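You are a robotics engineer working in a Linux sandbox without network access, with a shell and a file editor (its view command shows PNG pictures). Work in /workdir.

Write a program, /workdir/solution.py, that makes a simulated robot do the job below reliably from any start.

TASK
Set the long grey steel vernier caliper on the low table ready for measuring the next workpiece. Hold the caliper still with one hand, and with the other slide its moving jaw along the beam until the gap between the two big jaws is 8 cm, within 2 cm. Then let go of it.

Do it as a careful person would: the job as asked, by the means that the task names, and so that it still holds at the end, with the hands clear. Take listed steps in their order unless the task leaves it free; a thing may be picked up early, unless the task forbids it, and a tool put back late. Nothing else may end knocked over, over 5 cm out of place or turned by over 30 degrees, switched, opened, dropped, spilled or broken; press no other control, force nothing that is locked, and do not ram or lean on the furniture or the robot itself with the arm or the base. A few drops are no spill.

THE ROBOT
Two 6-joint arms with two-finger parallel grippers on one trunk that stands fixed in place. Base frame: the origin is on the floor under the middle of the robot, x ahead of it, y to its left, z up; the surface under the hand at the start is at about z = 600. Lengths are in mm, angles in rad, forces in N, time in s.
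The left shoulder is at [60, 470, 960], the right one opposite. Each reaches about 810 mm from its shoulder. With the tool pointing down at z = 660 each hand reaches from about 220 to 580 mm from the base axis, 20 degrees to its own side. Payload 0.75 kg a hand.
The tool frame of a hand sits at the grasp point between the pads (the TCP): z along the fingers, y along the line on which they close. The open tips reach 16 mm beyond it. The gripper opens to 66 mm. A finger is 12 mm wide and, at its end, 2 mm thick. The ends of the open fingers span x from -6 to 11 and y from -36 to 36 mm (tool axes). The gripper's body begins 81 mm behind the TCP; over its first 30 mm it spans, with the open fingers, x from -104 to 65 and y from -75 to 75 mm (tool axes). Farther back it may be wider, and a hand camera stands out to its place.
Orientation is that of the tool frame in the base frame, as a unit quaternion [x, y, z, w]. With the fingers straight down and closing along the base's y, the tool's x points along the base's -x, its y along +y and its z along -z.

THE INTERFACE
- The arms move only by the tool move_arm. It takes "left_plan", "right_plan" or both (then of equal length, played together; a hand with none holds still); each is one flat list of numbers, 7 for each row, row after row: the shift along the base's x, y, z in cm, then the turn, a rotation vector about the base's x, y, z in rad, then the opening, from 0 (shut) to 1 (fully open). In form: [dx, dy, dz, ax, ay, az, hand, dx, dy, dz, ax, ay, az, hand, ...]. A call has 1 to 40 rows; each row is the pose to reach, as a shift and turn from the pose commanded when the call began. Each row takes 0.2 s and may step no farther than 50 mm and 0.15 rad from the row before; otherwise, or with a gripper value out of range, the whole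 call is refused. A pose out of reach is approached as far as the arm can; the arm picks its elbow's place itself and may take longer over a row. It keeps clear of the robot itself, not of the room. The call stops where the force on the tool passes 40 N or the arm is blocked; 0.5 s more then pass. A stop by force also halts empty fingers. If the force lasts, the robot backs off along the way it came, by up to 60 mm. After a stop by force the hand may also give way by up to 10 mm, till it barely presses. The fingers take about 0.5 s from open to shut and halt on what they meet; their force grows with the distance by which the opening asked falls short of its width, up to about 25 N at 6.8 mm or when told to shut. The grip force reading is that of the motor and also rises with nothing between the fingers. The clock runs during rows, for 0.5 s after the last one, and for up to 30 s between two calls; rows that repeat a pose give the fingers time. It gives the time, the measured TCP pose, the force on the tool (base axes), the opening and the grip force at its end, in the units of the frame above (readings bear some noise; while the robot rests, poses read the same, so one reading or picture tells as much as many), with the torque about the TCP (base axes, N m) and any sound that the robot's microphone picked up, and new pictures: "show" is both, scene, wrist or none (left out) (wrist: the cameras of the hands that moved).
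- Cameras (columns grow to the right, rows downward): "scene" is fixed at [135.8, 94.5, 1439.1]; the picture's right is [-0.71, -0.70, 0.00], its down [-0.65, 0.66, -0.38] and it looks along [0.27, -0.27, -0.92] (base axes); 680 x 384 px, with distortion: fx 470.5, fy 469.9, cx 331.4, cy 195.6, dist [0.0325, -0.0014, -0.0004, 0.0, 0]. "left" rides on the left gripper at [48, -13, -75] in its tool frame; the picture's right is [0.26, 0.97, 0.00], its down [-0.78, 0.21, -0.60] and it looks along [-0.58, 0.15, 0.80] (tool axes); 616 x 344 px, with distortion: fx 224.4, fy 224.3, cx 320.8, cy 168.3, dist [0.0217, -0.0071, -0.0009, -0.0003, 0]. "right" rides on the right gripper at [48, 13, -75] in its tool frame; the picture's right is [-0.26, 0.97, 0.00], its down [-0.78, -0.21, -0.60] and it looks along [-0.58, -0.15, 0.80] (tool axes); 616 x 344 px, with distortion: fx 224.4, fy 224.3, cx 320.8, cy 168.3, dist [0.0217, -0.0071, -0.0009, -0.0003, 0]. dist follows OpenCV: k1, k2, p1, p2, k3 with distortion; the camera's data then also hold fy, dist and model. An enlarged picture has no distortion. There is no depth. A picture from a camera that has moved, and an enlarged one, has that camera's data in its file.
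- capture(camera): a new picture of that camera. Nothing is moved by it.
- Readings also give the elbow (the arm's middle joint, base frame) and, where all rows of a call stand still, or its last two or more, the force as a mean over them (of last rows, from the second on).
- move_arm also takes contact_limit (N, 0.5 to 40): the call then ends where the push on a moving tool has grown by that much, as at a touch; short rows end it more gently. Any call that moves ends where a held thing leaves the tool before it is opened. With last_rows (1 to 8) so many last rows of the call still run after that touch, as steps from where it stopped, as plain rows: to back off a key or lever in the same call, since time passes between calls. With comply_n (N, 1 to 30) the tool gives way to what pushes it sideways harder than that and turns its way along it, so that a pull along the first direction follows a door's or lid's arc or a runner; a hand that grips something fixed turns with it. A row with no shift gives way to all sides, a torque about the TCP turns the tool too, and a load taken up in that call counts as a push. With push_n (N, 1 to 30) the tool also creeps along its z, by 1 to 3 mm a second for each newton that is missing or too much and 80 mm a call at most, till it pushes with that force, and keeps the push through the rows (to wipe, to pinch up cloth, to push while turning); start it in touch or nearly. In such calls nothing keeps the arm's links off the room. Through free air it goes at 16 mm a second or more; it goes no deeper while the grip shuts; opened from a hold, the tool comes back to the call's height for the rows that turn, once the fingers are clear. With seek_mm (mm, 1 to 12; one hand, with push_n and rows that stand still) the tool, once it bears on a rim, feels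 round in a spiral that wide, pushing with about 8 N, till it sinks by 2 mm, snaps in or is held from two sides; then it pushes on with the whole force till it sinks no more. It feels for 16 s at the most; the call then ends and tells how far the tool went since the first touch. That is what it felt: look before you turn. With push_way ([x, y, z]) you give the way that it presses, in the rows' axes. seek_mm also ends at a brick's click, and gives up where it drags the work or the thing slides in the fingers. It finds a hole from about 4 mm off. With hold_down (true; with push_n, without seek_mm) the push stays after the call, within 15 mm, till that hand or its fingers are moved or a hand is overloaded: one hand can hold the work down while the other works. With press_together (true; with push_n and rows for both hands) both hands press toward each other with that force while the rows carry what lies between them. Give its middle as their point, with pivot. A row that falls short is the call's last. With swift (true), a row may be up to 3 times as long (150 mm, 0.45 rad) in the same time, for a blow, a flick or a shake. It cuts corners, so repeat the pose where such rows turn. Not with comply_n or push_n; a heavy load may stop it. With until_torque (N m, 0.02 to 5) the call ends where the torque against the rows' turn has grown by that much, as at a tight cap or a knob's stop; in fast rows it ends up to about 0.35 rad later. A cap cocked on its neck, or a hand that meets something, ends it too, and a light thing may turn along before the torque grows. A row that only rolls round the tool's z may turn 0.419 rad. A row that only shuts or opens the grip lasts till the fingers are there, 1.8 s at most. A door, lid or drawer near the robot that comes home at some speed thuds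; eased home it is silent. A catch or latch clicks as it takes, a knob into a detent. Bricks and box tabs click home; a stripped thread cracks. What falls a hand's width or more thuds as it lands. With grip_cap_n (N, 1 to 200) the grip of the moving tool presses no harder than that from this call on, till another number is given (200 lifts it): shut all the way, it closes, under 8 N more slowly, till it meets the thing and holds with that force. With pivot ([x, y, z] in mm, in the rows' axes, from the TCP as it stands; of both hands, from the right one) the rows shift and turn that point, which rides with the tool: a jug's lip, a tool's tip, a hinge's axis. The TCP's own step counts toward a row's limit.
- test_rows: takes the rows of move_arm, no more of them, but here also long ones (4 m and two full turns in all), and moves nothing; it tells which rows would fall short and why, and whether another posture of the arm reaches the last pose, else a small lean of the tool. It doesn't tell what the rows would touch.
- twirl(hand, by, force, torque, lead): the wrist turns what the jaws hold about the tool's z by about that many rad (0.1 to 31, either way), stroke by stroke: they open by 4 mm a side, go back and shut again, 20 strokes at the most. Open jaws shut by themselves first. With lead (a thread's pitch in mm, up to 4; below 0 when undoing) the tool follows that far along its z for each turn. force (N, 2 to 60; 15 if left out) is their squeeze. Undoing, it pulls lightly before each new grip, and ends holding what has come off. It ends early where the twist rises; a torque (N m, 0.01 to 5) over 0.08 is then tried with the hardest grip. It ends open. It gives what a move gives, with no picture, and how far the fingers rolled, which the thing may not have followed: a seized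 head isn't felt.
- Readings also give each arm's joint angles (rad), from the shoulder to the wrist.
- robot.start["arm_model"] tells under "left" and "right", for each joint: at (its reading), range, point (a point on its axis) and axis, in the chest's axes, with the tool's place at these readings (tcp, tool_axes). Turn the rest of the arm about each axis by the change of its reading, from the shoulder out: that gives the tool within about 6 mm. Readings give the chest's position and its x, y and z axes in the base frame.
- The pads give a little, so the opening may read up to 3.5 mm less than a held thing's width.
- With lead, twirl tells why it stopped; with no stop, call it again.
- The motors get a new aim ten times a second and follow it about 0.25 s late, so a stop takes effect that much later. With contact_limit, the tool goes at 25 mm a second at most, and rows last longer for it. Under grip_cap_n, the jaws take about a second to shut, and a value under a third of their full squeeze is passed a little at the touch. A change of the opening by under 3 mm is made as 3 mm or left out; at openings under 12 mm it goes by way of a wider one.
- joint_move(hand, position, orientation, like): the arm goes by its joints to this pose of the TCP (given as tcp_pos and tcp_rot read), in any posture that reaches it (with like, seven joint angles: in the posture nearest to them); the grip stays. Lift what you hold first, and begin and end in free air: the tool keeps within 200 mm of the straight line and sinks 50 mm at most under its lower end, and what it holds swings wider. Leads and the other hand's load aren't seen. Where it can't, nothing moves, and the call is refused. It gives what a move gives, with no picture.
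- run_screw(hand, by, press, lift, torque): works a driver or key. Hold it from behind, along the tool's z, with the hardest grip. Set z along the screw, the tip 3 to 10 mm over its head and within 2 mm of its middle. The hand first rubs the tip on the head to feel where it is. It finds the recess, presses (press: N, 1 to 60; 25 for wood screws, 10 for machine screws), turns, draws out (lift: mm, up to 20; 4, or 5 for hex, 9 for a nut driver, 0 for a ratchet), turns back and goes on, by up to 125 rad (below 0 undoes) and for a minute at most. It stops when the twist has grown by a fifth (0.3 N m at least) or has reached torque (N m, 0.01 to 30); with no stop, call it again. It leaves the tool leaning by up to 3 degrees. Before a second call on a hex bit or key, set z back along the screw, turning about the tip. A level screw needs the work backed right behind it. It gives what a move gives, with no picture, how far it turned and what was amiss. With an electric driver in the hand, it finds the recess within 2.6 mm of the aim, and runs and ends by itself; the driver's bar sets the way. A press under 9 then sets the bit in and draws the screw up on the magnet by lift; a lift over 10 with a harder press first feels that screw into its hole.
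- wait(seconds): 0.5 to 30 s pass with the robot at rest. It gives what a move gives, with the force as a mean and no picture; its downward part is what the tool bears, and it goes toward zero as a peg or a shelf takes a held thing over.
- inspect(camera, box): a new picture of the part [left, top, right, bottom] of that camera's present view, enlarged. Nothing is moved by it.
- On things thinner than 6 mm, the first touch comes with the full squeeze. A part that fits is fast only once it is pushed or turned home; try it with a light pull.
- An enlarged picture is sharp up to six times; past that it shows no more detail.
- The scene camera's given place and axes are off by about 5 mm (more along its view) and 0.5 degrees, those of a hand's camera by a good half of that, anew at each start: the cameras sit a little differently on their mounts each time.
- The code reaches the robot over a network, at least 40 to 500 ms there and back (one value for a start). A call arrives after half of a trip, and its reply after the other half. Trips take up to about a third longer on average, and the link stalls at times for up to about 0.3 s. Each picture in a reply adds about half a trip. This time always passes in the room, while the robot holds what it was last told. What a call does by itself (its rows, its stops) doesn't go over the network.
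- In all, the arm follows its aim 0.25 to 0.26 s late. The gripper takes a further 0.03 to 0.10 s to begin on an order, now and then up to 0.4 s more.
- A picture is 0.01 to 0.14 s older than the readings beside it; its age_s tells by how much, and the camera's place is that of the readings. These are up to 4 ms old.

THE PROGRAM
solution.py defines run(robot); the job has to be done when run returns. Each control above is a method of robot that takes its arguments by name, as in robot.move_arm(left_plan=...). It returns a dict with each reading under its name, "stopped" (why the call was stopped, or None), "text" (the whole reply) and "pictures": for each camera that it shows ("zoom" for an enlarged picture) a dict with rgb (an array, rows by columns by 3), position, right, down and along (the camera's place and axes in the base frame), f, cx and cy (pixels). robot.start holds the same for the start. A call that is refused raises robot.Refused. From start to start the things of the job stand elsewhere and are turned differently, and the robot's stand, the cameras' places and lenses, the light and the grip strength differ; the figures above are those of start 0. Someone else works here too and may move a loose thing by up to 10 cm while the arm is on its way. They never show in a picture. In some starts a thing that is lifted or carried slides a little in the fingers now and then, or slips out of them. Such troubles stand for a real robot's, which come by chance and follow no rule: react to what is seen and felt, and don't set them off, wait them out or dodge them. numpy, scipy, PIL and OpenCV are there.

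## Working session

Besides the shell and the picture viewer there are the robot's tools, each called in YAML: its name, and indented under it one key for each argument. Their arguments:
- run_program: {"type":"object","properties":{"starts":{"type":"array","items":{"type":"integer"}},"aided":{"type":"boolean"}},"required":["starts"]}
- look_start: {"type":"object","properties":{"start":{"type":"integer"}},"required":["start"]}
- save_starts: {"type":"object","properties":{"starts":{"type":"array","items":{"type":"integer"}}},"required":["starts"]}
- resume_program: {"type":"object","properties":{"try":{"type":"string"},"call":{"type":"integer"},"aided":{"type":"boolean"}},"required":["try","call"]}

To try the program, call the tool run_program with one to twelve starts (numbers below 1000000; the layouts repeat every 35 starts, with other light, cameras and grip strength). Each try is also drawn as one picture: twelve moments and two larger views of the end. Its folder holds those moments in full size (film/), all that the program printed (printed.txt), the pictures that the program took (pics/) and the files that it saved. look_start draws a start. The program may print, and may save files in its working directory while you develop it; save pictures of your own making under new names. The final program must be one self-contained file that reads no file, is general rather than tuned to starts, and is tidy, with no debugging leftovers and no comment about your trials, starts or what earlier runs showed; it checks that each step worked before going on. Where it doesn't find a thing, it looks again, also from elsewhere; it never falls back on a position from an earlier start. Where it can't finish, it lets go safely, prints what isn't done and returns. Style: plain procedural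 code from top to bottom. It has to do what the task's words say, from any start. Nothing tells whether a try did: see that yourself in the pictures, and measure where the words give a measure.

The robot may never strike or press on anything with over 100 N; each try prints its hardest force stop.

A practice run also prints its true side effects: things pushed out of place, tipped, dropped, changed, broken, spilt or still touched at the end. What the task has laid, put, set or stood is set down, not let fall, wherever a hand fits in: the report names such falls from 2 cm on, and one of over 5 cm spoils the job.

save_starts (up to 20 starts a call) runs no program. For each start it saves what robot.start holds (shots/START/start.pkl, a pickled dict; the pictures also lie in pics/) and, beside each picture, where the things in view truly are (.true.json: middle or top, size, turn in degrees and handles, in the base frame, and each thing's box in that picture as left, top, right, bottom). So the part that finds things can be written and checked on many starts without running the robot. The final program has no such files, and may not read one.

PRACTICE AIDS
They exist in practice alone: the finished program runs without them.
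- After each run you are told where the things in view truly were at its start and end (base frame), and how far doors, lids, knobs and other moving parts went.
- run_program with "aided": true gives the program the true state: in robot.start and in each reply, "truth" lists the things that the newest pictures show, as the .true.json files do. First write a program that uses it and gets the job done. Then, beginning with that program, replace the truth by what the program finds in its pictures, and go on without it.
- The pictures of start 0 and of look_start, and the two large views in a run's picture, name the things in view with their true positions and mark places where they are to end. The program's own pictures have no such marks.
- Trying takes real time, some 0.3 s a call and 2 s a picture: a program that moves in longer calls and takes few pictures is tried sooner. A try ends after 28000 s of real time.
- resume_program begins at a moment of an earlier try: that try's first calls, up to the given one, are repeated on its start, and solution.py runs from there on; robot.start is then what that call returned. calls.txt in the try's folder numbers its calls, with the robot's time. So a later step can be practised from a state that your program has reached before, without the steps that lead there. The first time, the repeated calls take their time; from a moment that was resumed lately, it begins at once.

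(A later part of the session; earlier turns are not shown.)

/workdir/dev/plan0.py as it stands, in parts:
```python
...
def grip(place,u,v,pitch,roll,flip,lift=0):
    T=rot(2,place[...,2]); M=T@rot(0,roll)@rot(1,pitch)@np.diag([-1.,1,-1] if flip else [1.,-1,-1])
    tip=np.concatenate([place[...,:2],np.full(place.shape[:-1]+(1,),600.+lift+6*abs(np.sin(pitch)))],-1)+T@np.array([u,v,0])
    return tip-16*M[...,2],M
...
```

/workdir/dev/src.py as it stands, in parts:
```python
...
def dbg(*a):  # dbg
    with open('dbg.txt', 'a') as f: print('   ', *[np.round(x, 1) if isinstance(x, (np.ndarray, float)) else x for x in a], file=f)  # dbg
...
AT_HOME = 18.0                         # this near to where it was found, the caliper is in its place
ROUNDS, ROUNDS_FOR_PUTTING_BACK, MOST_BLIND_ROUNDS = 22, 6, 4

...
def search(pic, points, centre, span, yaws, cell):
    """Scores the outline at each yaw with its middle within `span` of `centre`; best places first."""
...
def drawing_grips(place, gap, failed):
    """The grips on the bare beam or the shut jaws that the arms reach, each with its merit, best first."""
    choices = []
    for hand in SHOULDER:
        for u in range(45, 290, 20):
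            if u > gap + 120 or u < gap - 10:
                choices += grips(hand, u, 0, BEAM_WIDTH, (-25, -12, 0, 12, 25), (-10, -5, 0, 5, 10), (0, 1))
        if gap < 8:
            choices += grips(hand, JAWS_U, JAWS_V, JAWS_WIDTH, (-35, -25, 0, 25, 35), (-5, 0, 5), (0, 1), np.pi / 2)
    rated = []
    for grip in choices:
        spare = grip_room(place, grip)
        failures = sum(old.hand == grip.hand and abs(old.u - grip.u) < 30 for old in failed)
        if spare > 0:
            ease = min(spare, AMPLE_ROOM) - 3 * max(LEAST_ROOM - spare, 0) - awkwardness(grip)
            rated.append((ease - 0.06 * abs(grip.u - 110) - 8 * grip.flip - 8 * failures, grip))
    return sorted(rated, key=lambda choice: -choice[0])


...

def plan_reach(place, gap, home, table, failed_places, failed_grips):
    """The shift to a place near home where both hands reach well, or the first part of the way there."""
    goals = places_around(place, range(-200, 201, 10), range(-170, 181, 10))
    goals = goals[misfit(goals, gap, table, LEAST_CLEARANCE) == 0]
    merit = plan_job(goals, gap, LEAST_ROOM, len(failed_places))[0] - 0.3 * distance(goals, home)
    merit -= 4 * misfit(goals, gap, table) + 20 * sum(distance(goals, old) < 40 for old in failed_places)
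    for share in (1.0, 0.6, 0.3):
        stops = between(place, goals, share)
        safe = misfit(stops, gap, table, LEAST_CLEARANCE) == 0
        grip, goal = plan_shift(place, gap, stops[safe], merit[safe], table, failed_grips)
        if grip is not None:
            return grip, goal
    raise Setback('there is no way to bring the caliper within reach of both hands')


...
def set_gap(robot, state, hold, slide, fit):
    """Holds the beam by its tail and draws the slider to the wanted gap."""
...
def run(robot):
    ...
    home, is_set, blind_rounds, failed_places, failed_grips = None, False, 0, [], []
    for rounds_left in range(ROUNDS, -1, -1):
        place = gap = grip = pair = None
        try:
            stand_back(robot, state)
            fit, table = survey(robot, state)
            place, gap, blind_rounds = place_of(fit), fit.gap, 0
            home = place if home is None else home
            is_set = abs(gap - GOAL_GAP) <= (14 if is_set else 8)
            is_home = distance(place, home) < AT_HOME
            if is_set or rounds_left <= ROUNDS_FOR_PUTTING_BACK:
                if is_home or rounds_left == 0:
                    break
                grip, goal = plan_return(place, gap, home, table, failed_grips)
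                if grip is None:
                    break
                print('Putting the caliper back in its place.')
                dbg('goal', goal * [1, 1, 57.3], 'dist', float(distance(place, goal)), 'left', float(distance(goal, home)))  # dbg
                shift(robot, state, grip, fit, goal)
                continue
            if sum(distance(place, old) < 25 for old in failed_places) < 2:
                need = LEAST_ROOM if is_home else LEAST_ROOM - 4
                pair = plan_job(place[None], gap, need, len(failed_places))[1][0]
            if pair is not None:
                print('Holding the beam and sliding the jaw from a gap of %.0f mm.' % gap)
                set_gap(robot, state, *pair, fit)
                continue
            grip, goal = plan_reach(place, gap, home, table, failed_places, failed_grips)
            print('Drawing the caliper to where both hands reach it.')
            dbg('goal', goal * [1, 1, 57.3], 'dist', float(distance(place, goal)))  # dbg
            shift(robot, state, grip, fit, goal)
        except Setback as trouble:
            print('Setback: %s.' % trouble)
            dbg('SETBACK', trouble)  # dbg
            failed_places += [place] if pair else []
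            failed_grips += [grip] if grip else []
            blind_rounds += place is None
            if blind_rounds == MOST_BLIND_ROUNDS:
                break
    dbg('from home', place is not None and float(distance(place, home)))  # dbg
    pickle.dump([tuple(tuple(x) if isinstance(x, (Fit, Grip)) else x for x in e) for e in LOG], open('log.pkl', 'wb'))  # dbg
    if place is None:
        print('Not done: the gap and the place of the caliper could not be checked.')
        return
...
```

```bash
cd /workdir; cp dev/src.py dev/src_v5.py; cat dev/leans.py; cat dev/sum.sh; cat dev/log.sh; cat dev/t14.py; ls runs | tail -5; dev/sum.sh runs/043* | head -150
```

```text
import re,glob,sys,collections,numpy as np
rows=[]
for f in sorted(glob.glob('runs/03[5-9]_*/dbg.txt')+glob.glob('runs/04*/dbg.txt')):
    L=open(f).read().split('\n'); g=None
    for i,l in enumerate(L):
        if 'GRASP' in l:
            m=re.search(r'GRASP (\w+) ([\d.]+) \[(.*)\] (\d)',l); ang=[float(x) for x in m.group(3).split()]
            g=dict(hand=m.group(1),u=m.group(2),ang=ang[-2:],flip=m.group(4),s=[],z=[],run=f[5:-8])
        if g is None: continue
        if l.strip().startswith('sight'):
            m=re.search(r'\], \[(.*?)\].* n (\d+) jaws ([\d.]+)',l); g['s'].append((float(m.group(1).split(',')[1]),int(m.group(2)),float(m.group(3))))
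        m=re.search(r'-> \[(.*?)\]',l)
        if m: g['last']=float(m.group(1).split()[2])
        if l.strip().startswith('miss'): g['z1']=g['last']; g['mz']=float(re.search(r'miss \[(.*?)\]',l).group(1).split()[2])
        if ' d [0 0 0]' in l and 'z1' in g:
            prev=float(re.search(r'-> \[(.*?)\]',L[i-1]).group(1).split()[2])
            w=float(re.search(r' w ([-\d.]+)',l).group(1))
            print(g['run'].ljust(13),g['hand'].ljust(5),g['u'].ljust(5),g['ang'],g['flip'],'sighted',[s[0] for s in g['s']],'n',g['s'][-1][1:],'mz',g['mz'],'drop %.1f rise %.1f'%(g['z1']-prev,g['last']-prev),'w',w); g=None
#!/bin/bash
for r in "$@"; do echo "== $r"; /workdir/dev/log.sh $r | grep -E "^ (found|goal|GRASP|SETBACK|WITHDRAW|HOME|from home|miss|bare|scene)|out of reach" | sed -e 's/^ scene .*) T/   T/' | cut -c1-170; done
#!/bin/bash
sed -e "s/('TRUE', /T/; s/'tilt', //; s/(the readings are from after the stop).*//; s/  */ /g" $1/dbg.txt | cut -c1-230
from t13 import *
import time
from multiprocessing import Pool
def plan(place,h,table,gap=2):
    line='%-22s'%(np.round(place*[1,1,57.3])); ok=False; t0=time.time(); total=0
    for k in range(5):
        pair=plan_job(place[None],gap,LEAST_ROOM if k==0 else 12,0)[1][0]
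        if pair is not None:
            ok=True; line+=' JOB%s(%s %s r%d/%d)'%(np.round(place*[1,1,57.3]),*map(G,pair),grip_room(place,pair[0]),grip_room(place,pair[1]._replace(u=BLOCK_U+80))); break
        try: grip,goal=plan_reach(place,gap,h,table,[],[])
        except Setback: break
        line+=' %s>%d'%(G(grip),distance(place,goal)); place=goal
    if ok:
        for k in range(5):
            if distance(place,h)<AT_HOME: break
            grip,goal=plan_return(place,80,h,table,[])
            if grip is None: break
            line+=' %s>%d'%(G(grip),distance(place,goal)); place=goal
        line+=' left %d'%distance(place,h)+(' FAR' if distance(place,h)>20 else '')
    else: line+=' FAIL'
    return line+' (%.0fs)'%(time.time()-t0)
def job(run):
    pic,fit=first(run); table=bare_table(pic,fit); h=place_of(fit)
    return run[-8:]+' '+plan(h,h,table)
if __name__=='__main__':
    runs={}
    for r in sorted(glob.glob('../runs/039_*')+glob.glob('../runs/04*')): runs[int(r.split('start')[1])%35]=r
    with Pool(2) as p:
        for o in p.imap(job,[runs[k] for k in sorted(runs)]): print(o,flush=True)
043_start23
043_start25
043_start26
043_start27
043_start29
== runs/043_start20
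   T[358.0, -2.0], 44.0, 0, [600.0, 607.0], 2.0)
 found ([359.8, -3.6, 603.7], [44.3, 0.1, -0.0], 'gap 3.4 match 0.83 n 415 jaws 0.55')
 goal [332.1 213.1 -75.7] dist 235.5
 GRASP left 125 [ 0. 0. -10.] 1
 SETBACK the caliper is not where it was seen
   T[283.0, -35.0], 50.0, 0, [600.0, 607.0], 2.1)
 found ([285.4, -37.7, 603.1], [50.5, 0.1, -0.0], 'gap 3.8 match 0.81 n 409 jaws 0.54')
 goal [375.2 202.6 -79.5] dist 229.7
 GRASP left 145 [ 0. -12. -5.] 1
 bare 0
 miss [ 1.2 1.9 -1.6] [ 2.2 -0.2 -0.2] friction 10.2
   T[373.0, 197.0], -82.0, 0, [600.0, 607.0], 2.0)
 found ([374.5, 198.2, 600.3], [-81.6, 0.0, -0.1], 'gap 3.1 match 0.81 n 409 jaws 0.54')
 GRASP right 289.0 [ 0. 10. 0.] 1
 bare 0
 miss [-0.4 -0.3 3.8] [-0.3 -0.1 0.8] friction 10.4
 GRASP left 94.7 [ 0. -30. -4.] 0
 miss [-1.8 -0.7 -1.1] [-2.8 0.3 -0.1] friction 11.2
   T[370.0, 197.0], -81.0, 0, [600.0, 607.0], 74.9)
 found ([371.6, 197.6, 601.2], [-80.5, 0.0, -0.1], 'gap 76.7 match 0.96 n 503 jaws 1.00')
 goal [359.8 -3.6 44.3] dist 236.9 left 0.0
 GRASP left 65 [ 0. 0. -10.] 1
 bare 0
 miss [-1.5 0.1 0.7] [0.2 0.3 0.1] friction 10.4
 SETBACK a move was stopped: stopped in row 6 (left hand): the held thing left the tool; the commanded pose is now the measured one
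   T[344.0, 194.0], -72.0, 0, [600.0, 607.0], 75.0)
 found ([343.6, 194.9, 601.0], [-71.3, 0.0, -0.0], 'gap 77.2 match 0.96 n 501 jaws 1.00')
 goal [359.8 -3.6 44.3] dist 222.8 left 0.0
 GRASP left 65 [ 0. 0. -10.] 1
 bare 0
 miss [-4.1 -0.5 1.5] [-0.3 0.7 0.3] friction 9.9
 SETBACK a move was stopped: stopped in row 2 (left hand): the held thing left the tool; the commanded pose is now the measured one
   T[325.0, 196.0], -69.0, 0, [600.0, 607.0], 75.0)
 found ([325.7, 196.1, 601.2], [-68.6, 0.0, -0.0], 'gap 77.2 match 0.96 n 501 jaws 1.00')
 goal [359.8 -3.6 44.3] dist 221.9 left 0.0
 GRASP left 65 [ 0. 0. -10.] 1
 bare 0
 miss [-3.8 -0.8 1.1] [-0.6 0.4 0.7] friction 10.2
 SETBACK a move was stopped: stopped in row 2 (left hand): the held thing left the tool; the commanded pose is now the measured one
   T[307.0, 195.0], -67.0, 0, [600.0, 607.0], 75.1)
 found ([308.2, 196.1, 601.6], [-67.0, 0.0, -0.0], 'gap 77.3 match 0.95 n 499 jaws 1.00')
 goal [359.8 -3.6 44.3] dist 224.9 left 0.0
 GRASP left 65 [ 0. 0. -10.] 1
 bare 0
 miss [-4.3 -0.8 1.2] [-0.6 0.7 0.7] friction 11.7
 SETBACK a move was stopped: stopped in row 2 (left hand): the held thing left the tool; the commanded pose is now the measured one
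   T[290.0, 197.0], -65.0, 0, [600.0, 607.0], 75.1)
 found ([290.9, 197.6, 601.5], [-64.9, -0.0, -0.1], 'gap 76.3 match 0.94 n 492 jaws 1.00')
 goal [359.8 -3.6 44.3] dist 226.6 left 0.0
 GRASP left 65 [ 0. 0. -10.] 1
 bare 0
 miss [-4.1 -0.2 0.8] [0.2 0.8 0.1] friction 9.4
 SETBACK a move was stopped: stopped in row 4 (left hand): the held thing left the tool; the commanded pose is now the measured one
   T[274.0, 199.0], -63.0, 0, [600.0, 608.0], 75.4)
 found ([274.6, 199.3, 602.2], [-62.6, -0.0, -0.0], 'gap 77.9 match 0.95 n 499 jaws 1.00')
 goal [329.2 18.5 38.3] dist 211.1 left 24.7
 GRASP left 205 [ 0. -12. -5.] 1
 bare 0
 miss [1.5 2.2 0.4] [ 0.6 -0.2 0.3] friction 9.6
   T[330.0, 19.0], 39.0, 0, [600.0, 607.0], 77.1)
 found ([331.9, 18.2, 603.8], [39.0, 0.0, -0.0], 'gap 78.8 match 0.95 n 499 jaws 1.00')
 goal [349.8 -3.6 44.3] dist 16.9 left 10.0
 GRASP left 205 [ 0. -12. -10.] 0
 bare 0
 miss [1.5 3.9 4.9] [0.6 0.1 0.4] friction 8.8
 SETBACK a move was stopped: stopped in row 3 (left hand): the held thing left the tool; the commanded pose is now the measured one
   T[351.0, 2.0], 40.0, 0, [600.0, 607.0], 77.1)
 found ([352.4, 0.4, 603.7], [40.1, 0.0, -0.1], 'gap 78.7 match 0.96 n 500 jaws 1.00')
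 from home 8.4
== runs/043_start23
   T[231.0, -24.0], 71.0, 0, [600.0, 607.0], 2.0)
 found ([224.9, -18.3, 602.3], [70.8, 0.1, 0.0], 'gap 2.7 match 0.83 n 412 jaws 0.61')
 goal [277.7 -96.8 90.8] dist 78.2
 GRASP left 145 [0. 0. 0.] 0
 SETBACK the caliper is not where it was seen
   T[321.0, -66.0], 73.0, 0, [600.0, 607.0], -0.0)
 found ([316.8, -59.3, 602.0], [72.7, 0.0, -0.0], 'gap 0.4 match 0.96 n 404 jaws 1.00')
 goal [259.8 -86. 92.8] dist 117.1
 GRASP left 185 [0. 0. 0.] 0
 bare 0
 miss [ 4. 3.7 -2.7] [-0.3 -0.3 0.5] friction 9.2
 SETBACK a move was stopped: stopped in row 4 (left hand): the held thing left the tool; the commanded pose is now the measured one
   T[304.0, -73.0], 79.0, 0, [600.0, 607.0], -0.0)
 found ([300.6, -67.5, 603.3], [79.3, 0.2, -0.0], 'gap 0.3 match 0.95 n 404 jaws 1.00')
 goal [247.3 -90.1 89.3] dist 84.3
 GRASP left 225 [0. 0. 0.] 0
 bare 0
 miss [ 4.2 4. -2.2] [-0.2 -0.3 -0.1] friction 10.3
   T[249.0, -102.0], 89.0, 0, [600.0, 607.0], -0.0)
 found ([243.8, -96.0, 602.5], [88.6, -0.1, -0.0], 'gap 0.4 match 0.96 n 404 jaws 1.00')
 GRASP left 289.0 [0. 0. 7.] 1
 bare 0
 miss [3.2 1.8 1.4] [ 0.2 -0.5 -0. ] friction 13.5
 GRASP right 92.0 [ 0. -30. 4.] 0
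 miss [ 1.3 -0.9 1.9] [-0.2 -0. 0.3] friction 11.0
   T[243.0, -100.0], 88.0, 0, [600.0, 608.0], 87.5)
 found ([238.9, -94.9, 602.9], [88.0, -0.1, -0.0], 'gap 88.4 match 0.96 n 499 jaws 1.00')
 GRASP left 289.0 [ 0. 20. 7.] 1
 bare 0
 miss [ 0.7 -0. -0.5] [ 0.3 -0.5 0.2] friction 12.1
 GRASP right 180.0 [ 0. -30. 4.] 0
 miss [ 1.5 0.9 -0.5] [-0.6 -0.3 0.5] friction 11.2
   T[238.0, -101.0], 87.0, 0, [600.0, 607.0], 79.3)
 found ([234.7, -94.9, 603.0], [87.4, -0.2, -0.0], 'gap 80.3 match 0.96 n 502 jaws 1.00')
 goal [224.9 -18.3 70.8] dist 81.4 left 0.0
 GRASP left 225 [ 0. -25. 0.] 0
 bare 0
 miss [ 4.3 2.5 -5.6] [ 1.6 -0.5 0.6] friction 13.0
   T[230.0, -30.0], 71.0, 0, [600.0, 608.0], 79.3)
 found ([224.5, -24.4, 602.7], [70.7, 0.1, -0.0], 'gap 80.8 match 0.96 n 504 jaws 1.00')
 from home 6.2
== runs/043_start25
   T[360.0, 4.0], 57.0, 0, [600.0, 607.0], 2.0)
 found ([372.3, 1.9, 599.7], [57.0, 0.1, -0.0], 'gap 3.0 match 0.95 n 406 jaws 1.00')
 goal [321. 198.4 -73. ] dist 256.9
 GRASP left 125 [ 0. 0. -5.] 1
 bare 0
 miss [-1.7 -0.1 6.1] [-1.1 0. -0.4] friction 9.4
   T[311.0, 194.0], -74.0, 0, [600.0, 607.0], 1.2)
 found ([321.4, 193.7, 600.4], [-73.7, 0.0, 0.0], 'gap 2.5 match 0.96 n 410 jaws 1.00')
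 GRASP right 289.0 [ 0. 30. 0.] 1
 bare 0
 miss [ 4.6 -3. -3.2] [-0.8 -0.1 -0.4] friction 11.4
 GRASP left 94.1 [ 0. -10. 0.] 0
 miss [-2. -3.2 4. ] [-0.7 0.5 -0.2] friction 9.5
   T[308.0, 192.0], -74.0, 0, [600.0, 607.0], 79.6)
 found ([318.2, 191.6, 602.9], [-73.7, 0.1, -0.1], 'gap 80.1 match 0.98 n 509 jaws 1.00')
 goal [372.3 1.9 57. ] dist 262.1 left 0.0
 GRASP left 65 [ 0. 12. -5.] 1
 bare 0
 miss [-2.2 -1.1 5.6] [-0. 0.4 0.3] friction 8.3
 SETBACK a move was stopped: stopped in row 6 (left hand): the held thing left the tool; the commanded pose is now the measured one
   T[249.0, 152.0], -32.0, 0, [600.0, 607.0], 79.7)
 found ([258.6, 150.7, 604.2], [-31.4, -0.0, -0.2], 'gap 80.4 match 0.97 n 510 jaws 1.00')
 goal [372.3 1.9 57. ] dist 178.6 left 0.0
 GRASP left 65 [ 0. 12. -5.] 1
 bare 0
 miss [ 0.3 -0.7 4.9] [-0.2 0.1 0.2] friction 9.6
 SETBACK a move was stopped: stopped in row 6 (left hand): the held thing left the tool; the commanded pose is now the measured one
   T[343.0, 2.0], 49.0, 0, [600.0, 608.0], 79.6)
 found ([356.3, 0.7, 602.0], [49.4, -0.0, -0.1], 'gap 80.3 match 0.97 n 509 jaws 1.00')
 goal [372.3 1.9 57. ] dist 19.0 left 0.0
 GRASP left 205 [ 0. 0. -10.] 0
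 bare 0
 miss [-0.8 -1.6 12.3] [-0. -0. 0.1] friction 10.1
   T[360.0, 4.0], 57.0, 0, [600.0, 607.0], 79.6)
 found ([373.4, 2.3, 600.3], [57.4, 0.1, -0.1], 'gap 80.5 match 0.96 n 503 jaws 1.00')
 from home 1.1
== runs/043_start26
```

```bash
cd /workdir; cat > dev/losses.py <<'EOF'
import re,glob,collections,numpy as np
rows=[]
for f in sorted(glob.glob('runs/03[5-9]_*/dbg.txt')+glob.glob('runs/0[4-9]*/dbg.txt')):
    L=open(f).read().split('\n'); g=None; shift=False; dist=0
    def close(res):
        global g
        if g and g['shift'] and g['gripped']: rows.append(dict(g,res=res))
        g=None
    for i,l in enumerate(L):
        s=l.strip()
        if s.startswith('goal'):
            shift=True; dist=float(re.search(r'dist ([\d.]+)',l).group(1))
        if s.startswith('scene'): close('ok'); shift=False
        if 'GRASP' in l:
            m=re.search(r'GRASP (\w+) ([\d.]+) \[(.*)\] (\d)',l); ang=[float(x) for x in m.group(3).split()]
            g=dict(hand=m.group(1),u=float(m.group(2)),pitch=ang[-2],roll=ang[-1],flip=m.group(4),run=f[5:-8],shift=shift,dist=dist,gripped=False,n=0,mz=0)
        if g is None: continue
        if s.startswith('miss'): g['mz']=float(re.search(r'miss \[(.*?)\]',l).group(1).split()[2])
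        if ' d [0 0 0]' in l: g['gripped']=True; g['w']=float(re.search(r' w ([-\d.]+)',l).group(1))
        elif g['gripped'] and '->' in l: g['n']+=1
        if 'SETBACK' in l: close(s[8:60])
for key in ('roll','pitch','u','flip'):
    print(key)
    d=collections.defaultdict(lambda:[0,0,0])
    for r in rows:
        k=abs(r[key]) if key in('roll','pitch') else r[key]
        d[k][0]+=1; d[k][1]+=r['res']!='ok'; d[k][2]+=r['dist']
    for k in sorted(d): print('  ',k,d[k][:2],'mean dist %.0f'%(d[k][2]/d[k][0]))
for r in rows:
    if r['res']!='ok': print(r['run'],r['hand'],r['u'],r['pitch'],r['roll'],r['flip'],'dist',r['dist'],'n',r['n'],'mz',r['mz'],'w',r['w'],r['res'])
EOF
python3 dev/losses.py
```

```text
roll
   0.0 [109, 21] mean dist 96
   5.0 [26, 7] mean dist 143
   10.0 [10, 8] mean dist 161
pitch
   0.0 [83, 20] mean dist 110
   12.0 [60, 16] mean dist 106
   25.0 [2, 0] mean dist 126
u
   19.2 [5, 1] mean dist 128
   45.0 [9, 0] mean dist 56
   65.0 [41, 14] mean dist 122
   125.0 [20, 6] mean dist 131
   145.0 [7, 0] mean dist 103
   165.0 [14, 4] mean dist 95
   185.0 [4, 2] mean dist 112
   205.0 [28, 6] mean dist 99
   225.0 [7, 0] mean dist 88
   245.0 [5, 1] mean dist 122
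   265.0 [3, 2] mean dist 106
   285.0 [2, 0] mean dist 98
flip
   0 [126, 26] mean dist 99
   1 [19, 10] mean dist 174
035_start0 right 65.0 0.0 0.0 1 dist 148.0 n 16 mz 3.7 w 16.6 a grip was lost
035_start0 right 65.0 0.0 0.0 1 dist 59.8 n 10 mz 0.7 w 16.6 a grip was lost
035_start11 right 205.0 12.0 0.0 0 dist 139.8 n 15 mz 1.5 w 16.3 a move was stopped: stopped in row 4 (right hand): t
035_start11 left 165.0 -12.0 5.0 0 dist 42.4 n 7 mz -5.3 w 16.3 a move was stopped: stopped in row 4 (left hand): th
035_start2 right 125.0 0.0 0.0 0 dist 182.1 n 15 mz 3.9 w 16.5 a move was stopped: stopped in row 5 (right hand): t
035_start8 right 125.0 -12.0 0.0 0 dist 207.1 n 16 mz -2.7 w 16.5 a move was stopped: stopped in row 5 (right hand): t
037_start40 left 185.0 12.0 0.0 0 dist 56.8 n 9 mz 3.8 w 16.5 a move was stopped: stopped in row 4 (left hand): th
038_start35 right 65.0 0.0 0.0 1 dist 145.8 n 15 mz -5.5 w 16.3 a grip was lost
038_start40 left 165.0 12.0 0.0 0 dist 66.0 n 8 mz 3.8 w 16.5 a move was stopped: stopped in row 4 (left hand): th
038_start43 right 165.0 -12.0 -5.0 0 dist 82.6 n 6 mz 3.5 w 16.6 a move was stopped: stopped in row 4 (right hand): t
038_start43 right 125.0 -12.0 -5.0 0 dist 78.5 n 6 mz 2.9 w 16.8 a grip was lost
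038_start49 left 205.0 0.0 0.0 0 dist 55.4 n 9 mz 5.9 w 16.5 a move was stopped: stopped in row 5 (left hand): th
038_start51 left 265.0 12.0 0.0 0 dist 76.5 n 7 mz 2.6 w 16.6 a move was stopped: stopped in row 3 (left hand): th
040_start107 right 65.0 0.0 0.0 0 dist 191.4 n 11 mz 2.7 w 16.4 a grip was lost
040_start116 left 125.0 0.0 0.0 0 dist 50.5 n 8 mz -6.5 w 16.5 a grip was lost
040_start116 left 65.0 12.0 5.0 0 dist 206.2 n 10 mz -6.0 w 16.5 a move was stopped: stopped in row 5 (left hand): th
040_start116 left 205.0 -12.0 10.0 0 dist 155.1 n 11 mz -9.9 w 16.5 a move was stopped: stopped in row 5 (left hand): th
040_start120 left 205.0 0.0 0.0 0 dist 130.2 n 9 mz -1.5 w 16.5 a move was stopped: stopped in row 6 (left hand): th
040_start120 left 245.0 0.0 0.0 0 dist 95.0 n 5 mz -1.9 w 16.5 a move was stopped: stopped in row 6 (left hand): th
040_start121 left 265.0 12.0 0.0 0 dist 60.0 n 11 mz 3.8 w 16.3 a move was stopped: stopped in row 4 (left hand): th
041_start142 right 125.0 0.0 0.0 0 dist 160.0 n 7 mz 6.8 w 16.5 a move was stopped: stopped in row 5 (right hand): t
041_start142 right 125.0 0.0 0.0 0 dist 166.2 n 11 mz 7.2 w 16.5 a move was stopped: stopped in row 5 (right hand): t
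041_start142 right 65.0 0.0 0.0 0 dist 173.3 n 10 mz 7.8 w 16.5 a grip was lost
041_start151 left 165.0 -12.0 0.0 0 dist 136.9 n 13 mz -4.6 w 16.5 a move was stopped: stopped in row 5 (left hand): th
041_start151 left 205.0 -12.0 10.0 0 dist 171.4 n 12 mz -3.0 w 16.5 a move was stopped: stopped in row 4 (left hand): th
043_start20 left 65.0 0.0 -10.0 1 dist 236.9 n 7 mz 0.7 w 16.6 a move was stopped: stopped in row 6 (left hand): th
043_start20 left 65.0 0.0 -10.0 1 dist 222.8 n 6 mz 1.5 w 16.6 a move was stopped: stopped in row 2 (left hand): th
043_start20 left 65.0 0.0 -10.0 1 dist 221.9 n 5 mz 1.1 w 16.6 a move was stopped: stopped in row 2 (left hand): th
043_start20 left 65.0 0.0 -10.0 1 dist 224.9 n 5 mz 1.2 w 16.6 a move was stopped: stopped in row 2 (left hand): th
043_start20 left 65.0 0.0 -10.0 1 dist 226.6 n 7 mz 0.8 w 16.6 a move was stopped: stopped in row 4 (left hand): th
043_start20 left 205.0 -12.0 -10.0 0 dist 16.9 n 8 mz 4.9 w 16.5 a move was stopped: stopped in row 3 (left hand): th
043_start23 left 185.0 0.0 0.0 0 dist 117.1 n 9 mz -2.7 w 16.4 a move was stopped: stopped in row 4 (left hand): th
043_start25 left 65.0 12.0 -5.0 1 dist 262.1 n 12 mz 5.6 w 16.6 a move was stopped: stopped in row 6 (left hand): th
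043_start25 left 65.0 12.0 -5.0 1 dist 178.6 n 16 mz 4.9 w 16.4 a move was stopped: stopped in row 6 (left hand): th
043_start29 right 19.2 0.0 -5.0 0 dist 191.1 n 7 mz 2.0 w 35.8 a move was stopped: stopped in row 4 (right hand): t
043_start29 right 65.0 0.0 0.0 0 dist 47.4 n 8 mz -0.4 w 16.5 a move was stopped: stopped in row 4 (right hand): t
```

```bash
cd /workdir; dev/log.sh runs/043_start20 | awk '/GRASP left 65/{c++} c==2' | head -60
```

```text
 GRASP left 65 [ 0. 0. -10.] 1
 327.1 left d [ -36. -234. -164.2] [ -4.1 9. -17.3] -> [367.6 140.8 675.9] F [-9.1, 9.2, 9.2] w 43.0 T[344.0, 194.0], -72.0, 0, [600.0, 607.0], 75.0) 
 near ([346.6, 191.3, 600.1], [-75.8, -0.1, -1.3], 'gap 75.9 match 0.91 n 338 jaws 0.00') ([346.6, 191.3, 600.0], [-75.8, -0.2, -1.3], 'gap 75.9 match 0.91 n 339 jaws 0.00')
 sight ([346.6, 191.3, 600.0], [-75.8, -0.2, -1.3], 'gap 75.9 match 0.91 n 339 jaws 0.00')
 329.7 left d [ -2.3 -11.8 -31.7] [ 0.4 1.6 -5.1] -> [367.7 127.9 641.6] F [-11.3, 12.0, 7.4] w 43.0 T[344.0, 194.0], -72.0, 0, [600.0, 607.0], 75.0) 
 331.0 left d [-2.4 1.1 -6.4] [ 0.2 0.1 -0.1] -> [365.5 128.2 636.8] F [-3.8, 4.8, 6.9] w 43.0 T[344.0, 194.0], -72.0, 0, [600.0, 607.0], 75.0) 
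 sight ([346.0, 192.2, 598.7], [-75.7, 1.4, -2.0], 'gap 75.8 match 0.91 n 326 jaws 0.00')
 332.9 left d [-0.9 1.3 -3.5] [ 0.4 -1.3 0.1] -> [365.8 127.5 633.7] F [4.7, -3.7, 2.0] w 43.0 T[344.0, 194.0], -72.0, 0, [600.0, 607.0], 75.0) 
 334.2 left d [-1.1 1.9 -3.5] [ 0.3 -0.1 0.4] -> [365.1 128. 632.1] F [4.1, -2.5, 4.7] w 43.0 T[344.0, 194.0], -72.0, 0, [600.0, 607.0], 75.0) 
 335.5 left d [-0.6 1.5 -3.5] [ 0.2 0.1 -0.1] -> [363.7 129.9 628.2] F [2.8, -3.5, 4.2] w 43.0 T[344.0, 194.0], -72.0, 0, [600.0, 607.0], 75.0) 
 336.8 left d [ 0.5 -0. -3.5] [ 0. 0. -0.1] -> [362.1 131.9 622.5] F [-11.1, 11.3, 9.9] w 43.0 T[344.0, 194.0], -72.0, 0, [600.0, 607.0], 75.0) 
 338.1 left d [ 0. -0. -2.] [-0. -0. 0.] -> [361.9 131.9 621.7] F [-8.6, 8.2, 8.4] w 43.0 T[344.0, 194.0], -72.0, 0, [600.0, 607.0], 75.0) 
 339.4 left d [ 0. -0. -2.] [-0. -0. 0.] -> [361.5 133.3 618.6] F [-5.1, 6.4, 7.6] w 43.0 T[344.0, 194.0], -72.0, 0, [600.0, 607.0], 75.0) 
 340.7 left d [ 0. -0. -2.] [-0. -0. 0.] -> [361.6 133.4 618. ] F [-8.4, 8.7, 10.2] w 42.9 T[344.0, 194.0], -72.0, 0, [600.0, 607.0], 75.0) 
 341.9 left d [ 0. -0. -2.] [-0. -0. 0.] -> [361.9 133.3 617.8] F [-13.4, 15.1, 17.3] w 42.4 T[344.0, 194.0], -72.0, 0, [600.0, 607.0], 75.0) 
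 343.3 left d [0. 0. 8.] [0. 0. 0.] -> [361.7 133.2 618. ] F [0.9, -0.4, 0.1] w 42.8 T[344.0, 194.0], -72.0, 0, [600.0, 607.0], 75.0) 
 bare 0
 sight ([345.0, 191.7, 598.3], [-75.8, 1.5, -2.3], 'gap 75.7 match 0.86 n 281 jaws 0.01')
 miss [-4.1 -0.5 1.5] [-0.3 0.7 0.3] friction 9.9
 346.0 left d [0. 0. 0.] [0. 0. 0.] -> [360.8 133.8 617.7] F [7.0, -8.2, -2.4] w 27.0 T[344.0, 194.0], -72.0, 0, [600.0, 607.0], 75.0) 
 347.4 left d [ 0. 0. -2.] [0. 0. 0.] -> [361.2 133.5 617.4] F [3.6, -3.5, 0.9] w 27.0 T[344.0, 194.0], -72.0, 0, [600.0, 607.0], 75.0) 
 348.8 left d [-0. 0. -2.] [0. 0. 0.] -> [361.2 133.5 617.3] F [-7.7, 6.3, 6.7] w 27.0 T[344.0, 194.0], -72.0, 0, [600.0, 607.0], 75.0) 
 350.0 left d [-0. 0. -2.] [0. 0. 0.] -> [361.3 133.3 617.2] F [-6.7, 7.2, 7.6] w 27.0 T[344.0, 194.0], -72.0, 0, [600.0, 607.0], 75.0) 
 351.4 left d [-0. 0. -2.] [0. 0. 0.] -> [361.4 133.3 616.5] F [-11.4, 11.6, 13.2] w 26.7 T[344.0, 194.0], -72.0, 0, [600.0, 607.0], 75.0) 
 352.7 left d [-0. 0. -2.] [0. 0. 0.] -> [361.6 133.2 616.3] F [-10.2, 11.6, 16.2] w 26.5 T[344.0, 194.0], -72.0, 0, [600.0, 607.0], 75.0) 
 354.0 left d [0. 0. 7.5] [0. 0. 0.] -> [361.6 133.2 616.4] F [-1.3, 0.7, 5.1] w 26.4 T[344.0, 194.0], -72.0, 0, [600.0, 607.0], 75.0) 
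 355.7 left d [0 0 0] [0. 0. 0.] -> [361.6 133.6 616.5] F [-6.8, 7.6, 5.1] w 16.6 T[340.0, 194.0], -71.0, 0, [600.0, 608.0], 75.0) 
 357.1 left d [0. 0. 3.] [0. 0. 0.] -> [361.1 134. 616.5] F [-2.4, 2.8, 0.3] w 16.6 T[339.0, 194.0], -71.0, 0, [600.0, 608.0], 75.0) 
 358.4 left d [0. 0. 3.] [0. 0. 0.] -> [360. 134.9 616.4] F [7.6, -8.2, -9.2] w 16.6 T[338.0, 195.0], -71.0, 0, [600.0, 607.0], 75.0) 
 359.7 left d [0. 0. 3.] [0. 0. 0.] -> [358.2 136.4 616.2] F [9.4, -7.5, -12.0] w 16.6 T[337.0, 197.0], -71.0, 0, [600.0, 607.0], 75.0) 
 361.0 left d [0. 0. 3.] [0. 0. 0.] -> [356.9 137.8 616.3] F [10.0, -11.1, -14.4] w 16.6 T[335.0, 198.0], -71.0, 0, [600.0, 607.0], 75.0) 
 362.3 left d [0. 0. 3.] [0. 0. 0.] -> [355.8 138.8 616.8] F [10.3, -10.7, -16.8] w 16.6 T[334.0, 199.0], -71.0, 0, [600.0, 608.0], 75.0) 
 363.9 left d [0. 0. 3.] [0. 0. 0.] -> [356.7 138. 621. ] F [1.0, -1.1, 0.9] w 0.0 T[325.0, 196.0], -69.0, 0, [600.0, 607.0], 75.0) stopped in row 2 (left hand): the held thing left the tool; the commanded pose is now the measured
 SETBACK a move was stopped: stopped in row 2 (left hand): the held thing left the tool; the commanded pose is now the measured one
 365.2 left d [0. 0. 0.8] [0. 0. 0.] -> [356.6 138. 620.9] F [4.0, -3.0, -2.2] w 0.0 T[325.0, 196.0], -69.0, 0, [600.0, 607.0], 75.0) 
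 366.5 left d [0. 0. 2.] [0. 0. 0.] -> [356.5 138.1 620.9] F [7.4, -5.8, -4.3] w 26.0 T[325.0, 196.0], -69.0, 0, [600.0, 607.0], 75.0) 
 368.2 left d [ 0.2 -0.1 25.1] [0. 0. 0.] -> [352.6 141. 637.5] F [9.0, -11.4, -13.0] w 26.0 T[325.0, 196.0], -69.0, 0, [600.0, 607.0], 75.0) 
 370.1 left d [ 4.1 -3. 33.5] [-0.6 -0.7 0.1] -> [358.2 137.4 670.2] F [9.5, -11.4, -12.7] w 26.0 T[325.0, 196.0], -69.0, 0, [600.0, 607.0], 75.0) 
 376.9 left d [ 41.8 238.6 149.8] [ 2.2 -9.6 22.5] -> [402.8 368.2 829.2] F [15.0, -5.6, -5.8] w 66.0 T[325.0, 196.0], -69.0, 0, [600.0, 607.0], 75.0) 
 376.9 right d [-1.6 -0.4 -1.5] [-0.3 0.4 0.3] -> [ 400.8 -376.1 821.1] F [2.6, 0.1, 1.9] w 65.5 T[325.0, 196.0], -69.0, 0, [600.0, 607.0], 75.0) 
 scene ([325.9, 197.4, 601.1], [-68.6, -0.0, -0.0], 'gap 79.2 match 0.80 n 418 jaws 0.59') T[325.0, 196.0], -69.0, 0, [600.0, 607.0], 75.0)
 found ([325.7, 196.1, 601.2], [-68.6, 0.0, -0.0], 'gap 77.2 match 0.96 n 501 jaws 1.00')
 goal [359.8 -3.6 44.3] dist 221.9 left 0.0
```

```bash
cd /workdir; python3 - <<'EOF'
import re
s=open('dev/src.py').read()
def rep(a,b):
    global s
    assert s.count(a)==1,(a,s.count(a))
    s=s.replace(a,b)
rep("(-25, -12, 0, 12, 25), (-10, -5, 0, 5, 10), (0, 1))","(-25, -12, 0, 12, 25), (-5, 0, 5), (0, 1))")
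rep("- 8 * grip.flip - 8 * failures, grip))","- 8 * grip.flip - 10 * failures, grip))")
rep("ROUNDS, ROUNDS_FOR_PUTTING_BACK, MOST_BLIND_ROUNDS = 22, 6, 4","ROUNDS, ROUNDS_FOR_PUTTING_BACK, MOST_BLIND_ROUNDS = 36, 12, 4")
rep("(14 if is_set else 8)","(14 if is_set else 10)")
rep("""                set_gap(robot, state, *pair, fit)
""","""                failed_places.append(place)
                set_gap(robot, state, *pair, fit)
""")
rep("""            failed_places += [place] if pair else []
""","")
s=s.replace('failed_places','tried_places')
open('dev/src.py','w').write(s)
EOF
cat dev/t13.py | head -30; cd dev; time python3 t14.py
```

```text
from src import *
import json,sys,glob
def loadpic(j):
    d=json.load(open(j)); p={k:(np.array(v,float) if isinstance(v,list) else v) for k,v in d.items()}
    p['rgb']=cv2.imread(j[:-5]+'.png')[...,::-1].copy(); return p
G=lambda g:'%s%d/%d/%d/%d%s'%(g.hand[0],round(g.u),*np.degrees(g[4:7]).round(),'f'*g.flip)
def first(run):
    z=sorted(glob.glob(run+'/pics/*_zoom.json'))[0]; j=z[:-13]+'%03d_scene.json'%(int(z[-13:-10])-1)
    pic=read_picture(loadpic(j)); fit=find_anywhere(pic,0.005); fit=refine(read_picture(loadpic(z)),*fit[:3],0.005)
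    return pic,fit
def draw(pic,fit,table,places=()):
    xs, ys = np.arange(0, 800, 5.0), np.arange(-500, 500, 5.0)
    im=from_above(pic,pic['rgb'],np.arange(0,800,5/3),np.arange(-500,500,5/3),600.)[...,::-1].copy(); im=np.uint8(255*(im/255.)**.6)
    m=np.zeros(table[0].shape+(3,),np.uint8); m[table[0]]=(0,120,0); m[table[1]==0]=(0,0,160); m=cv2.resize(m,None,fx=3,fy=3,interpolation=0)
    for p in places:
        o,a=frame(p)
        for sh,_,_,r in PARTS:
            c=o+(np.array(sh)+[fit.gap*r,0])@a[:,:2].T
            for I in (im,m): cv2.polylines(I,[np.int32((c[:,:2]-[0,-500])*3/5)],True,(0,255,255))
    return np.hstack([im[::-1],m[::-1]])
if __name__=='__main__':
    pic,fit=first(sys.argv[1]); print(dbg_fit(fit)); table=bare_table(pic,fit); place=place_of(fit)
    goals = places_around(place, range(-180, 181, 15), range(-130, 131, 10))
    mis=misfit(goals,fit.gap,table); print('fit',(mis==0).sum(),len(goals))
    m=plan_job(goals,fit.gap,LEAST_ROOM+4,0)[0]; ok=np.isfinite(m); print('job ok',ok.sum(),'both',(ok&(mis==0)).sum(), np.bincount(mis[ok]))
    print([(round(v),G(g)) for v,g in drawing_grips(place,fit.gap,[])[:8]])
    o=np.lexsort((distance(goals,place),mis+100*~ok))[:3]
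    for i in o: print(goals[i]*[1,1,57.3],mis[i],m[i])
    cv2.imwrite('/tmp/v.png',draw(pic,fit,table,[place,goals[o[0]]]))
start105 [257. -63.  19.]       r19/90/0/0>125 JOB[ 381. -186.   89.](l289/0/0/0f r94/0/-30/0 r44/31) r65/0/0/0f>125 left 0 (4s)
_start71 [ 256. -138.   96.]    r19/90/0/0>40 JOB[ 296. -138.   96.](l289/0/0/0f r94/0/-30/0 r26/23) r65/0/0/0>40 left 0 (4s)
start142 [ 451. -152.  176.]    r125/0/-12/0>186 JOB[ 349. -148.  106.](l289/0/0/7f r94/0/-30/0 r39/36) r65/0/0/0>186 left 0 (5s)
_start73 [349. -75. 122.]       l165/0/0/0>60 JOB[ 329. -134.  102.](l289/0/0/0f r94/0/-30/0 r27/32) r65/0/-12/0>60 left 0 (4s)
start144 [ 357. -116.  115.]    l145/0/12/0>28 JOB[ 341. -145.  105.](l289/0/0/7f r94/0/-30/0 r38/36) r65/0/0/0>28 left 0 (3s)
start110 [ 376. -130.   89.]    l185/0/12/0>59 JOB[ 363. -169.   99.](l289/0/0/0f r94/0/-30/0 r39/34) r45/0/0/0>59 left 0 (4s)
start146 [ 407. -102.  138.]    l165/0/12/0>56 JOB[ 360. -155.  108.](l289/0/0/7f r94/0/-30/0 r39/37) l205/0/0/0>56 left 0 (6s)
_start77 [425. -94. 157.]       r125/0/-12/0>101 JOB[ 337. -130.  107.](l289/0/0/7f r94/0/-30/0 r27/28) r65/0/0/0>101 left 0 (5s)
start148 [ 499. -135. -177.]    r125/0/-12/0>180 JOB[ 375. -155. -247.](l289/0/0/7f r94/0/-30/0 r29/32) r65/0/0/0>180 left 0 (4s)
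_start79 [337. -79.  85.]       l125/0/12/0>66 JOB[ 324. -130.   95.](l289/0/0/0f r94/0/-30/0 r30/26) r65/0/-12/0>66 left 0 (5s)
start150 [491. -58. 162.]       r265/0/0/-5>157 JOB[436. 195. 242.](r289/0/10/-7f l94/0/-20/0 r30/37) r265/0/0/-5>157 left 0 (4s)
start151 [440. -14. 169.]       l145/0/0/5>161 JOB[415. 199. 249.](r289/0/10/-7f l94/0/-20/0 r33/44) l205/0/-12/5>161 left 0 (4s)
start152 [ 491. -164.  153.]    r125/0/0/0>106 JOB[ 378. -184.  103.](l289/0/0/7f r94/0/-30/0 r47/39) r65/0/0/0>106 left 0 (5s)
_start83 [447. -47. 132.]       l125/0/12/0>82 JOB[ 326. -123.  102.](l289/0/0/0f r94/0/-30/0 r23/24) l205/0/0/0>82 left 0 (5s)
_start84 [269. -80.  79.]       l125/0/12/0>60 JOB[ 322. -130.   99.](l289/0/0/0f r94/0/-30/0 r26/30) r65/0/-12/0>60 left 0 (5s)
start120 [493.  10. 167.]       l145/0/12/0>129 JOB[ 332. -138.   97.](l289/0/0/0f r94/0/-30/0 r31/30) l205/0/0/0>129 left 0 (5s)
start121 [ 442. -181.   94.]    l265/0/12/0>50 JOB[ 392. -191.   94.](l289/0/0/0f r94/0/-30/0 r47/31) r65/0/-12/0>50 left 0 (6s)
_start87 [468. -95. 153.]       l245/0/0/0>78 JOB[ 371. -137.  113.](l289/0/0/7f r94/0/-30/-4 r31/31) l245/0/0/0>78 left 0 (5s)
start123 [402. -86. 103.]       l145/0/12/0>66 JOB[ 335. -140.   93.](l289/0/0/0f r94/0/-30/0 r36/26) l205/0/0/0>66 left 0 (5s)
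_start89 [449. -82. 148.]       l205/0/0/0>94 JOB[ 320. -123.   98.](l289/0/0/0f r94/0/-30/0 r25/25) l205/0/0/0>94 left 0 (4s)
_start20 [360.  -4.  44.]       l19/90/25/5>257 JOB[415. 217. -96.](r289/0/10/0f l94/0/-30/0 r46/39) l65/0/0/-5f>246 left 17 (4s)
_start21 [384. -79.  80.]       l165/0/12/0>93 JOB[ 341. -141.   90.](l289/0/0/0f r94/0/-30/0 r40/23) l205/0/0/0>93 left 0 (5s)
_start22 [ 307. -112.   63.]    l265/0/0/0>68 JOB[ 345. -148.   93.](l289/0/0/0f r94/0/-30/0 r39/28) r65/0/-12/5>68 left 0 (4s)
_start23 [225. -18.  71.]       l145/0/0/0>78 JOB[278. -97.  91.](l289/0/0/0f r94/0/-30/0 r17/18) l205/0/-12/0>78 left 0 (5s)
_start24 [354. -77.  66.]       l285/0/0/0>123 JOB[ 332. -140.   96.](l289/0/0/0f r94/0/-30/0 r33/29) r45/0/-12/5>123 left 0 (5s)
_start25 [372.   2.  57.]       l125/0/0/-5f>256 JOB[321. 198. -73.](r289/0/30/0f l94/0/-10/0 r33/32) l65/0/12/-5f>256 left 0 (5s)
_start26 [ 439. -117.  113.]    l165/0/12/0>61 JOB[ 337. -139.   93.](l289/0/0/0f r94/0/-30/0 r36/24) l205/0/0/0>61 left 0 (5s)
_start27 [ 349. -126.  123.]    r125/0/0/0>56 JOB[ 340. -167.  103.](l289/0/0/7f r94/0/-30/4 r45/41) r65/0/0/0>56 left 0 (4s)
_start28 [ 246. -141.   81.]    JOB[ 246. -141.   81.](l289/0/30/0f r94/0/-10/0 r34/23) left 0 (0s)
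_start29 [ 332. -131.   81.]    l165/0/12/0>34 JOB[ 329. -133.   91.](l289/0/0/0f r94/0/-30/0 r35/24) r65/0/0/0>34 left 0 (5s)
real	1m44.015s
user	3m8.558s
sys	0m1.446s
```

```bash
cd /workdir; cp dev/src.py solution.py; grep -n "tried_places" solution.py
```

```text
485:def plan_reach(place, gap, home, table, tried_places, failed_grips):
489:    merit = plan_job(goals, gap, LEAST_ROOM, len(tried_places))[0] - 0.3 * distance(goals, home)
490:    merit -= 4 * misfit(goals, gap, table) + 20 * sum(distance(goals, old) < 40 for old in tried_places)
791:    home, is_set, blind_rounds, tried_places, failed_grips = None, False, 0, [], []
811:            if sum(distance(place, old) < 25 for old in tried_places) < 2:
813:                pair = plan_job(place[None], gap, need, len(tried_places))[1][0]
816:                tried_places.append(place)
819:            grip, goal = plan_reach(place, gap, home, table, tried_places, failed_grips)
```

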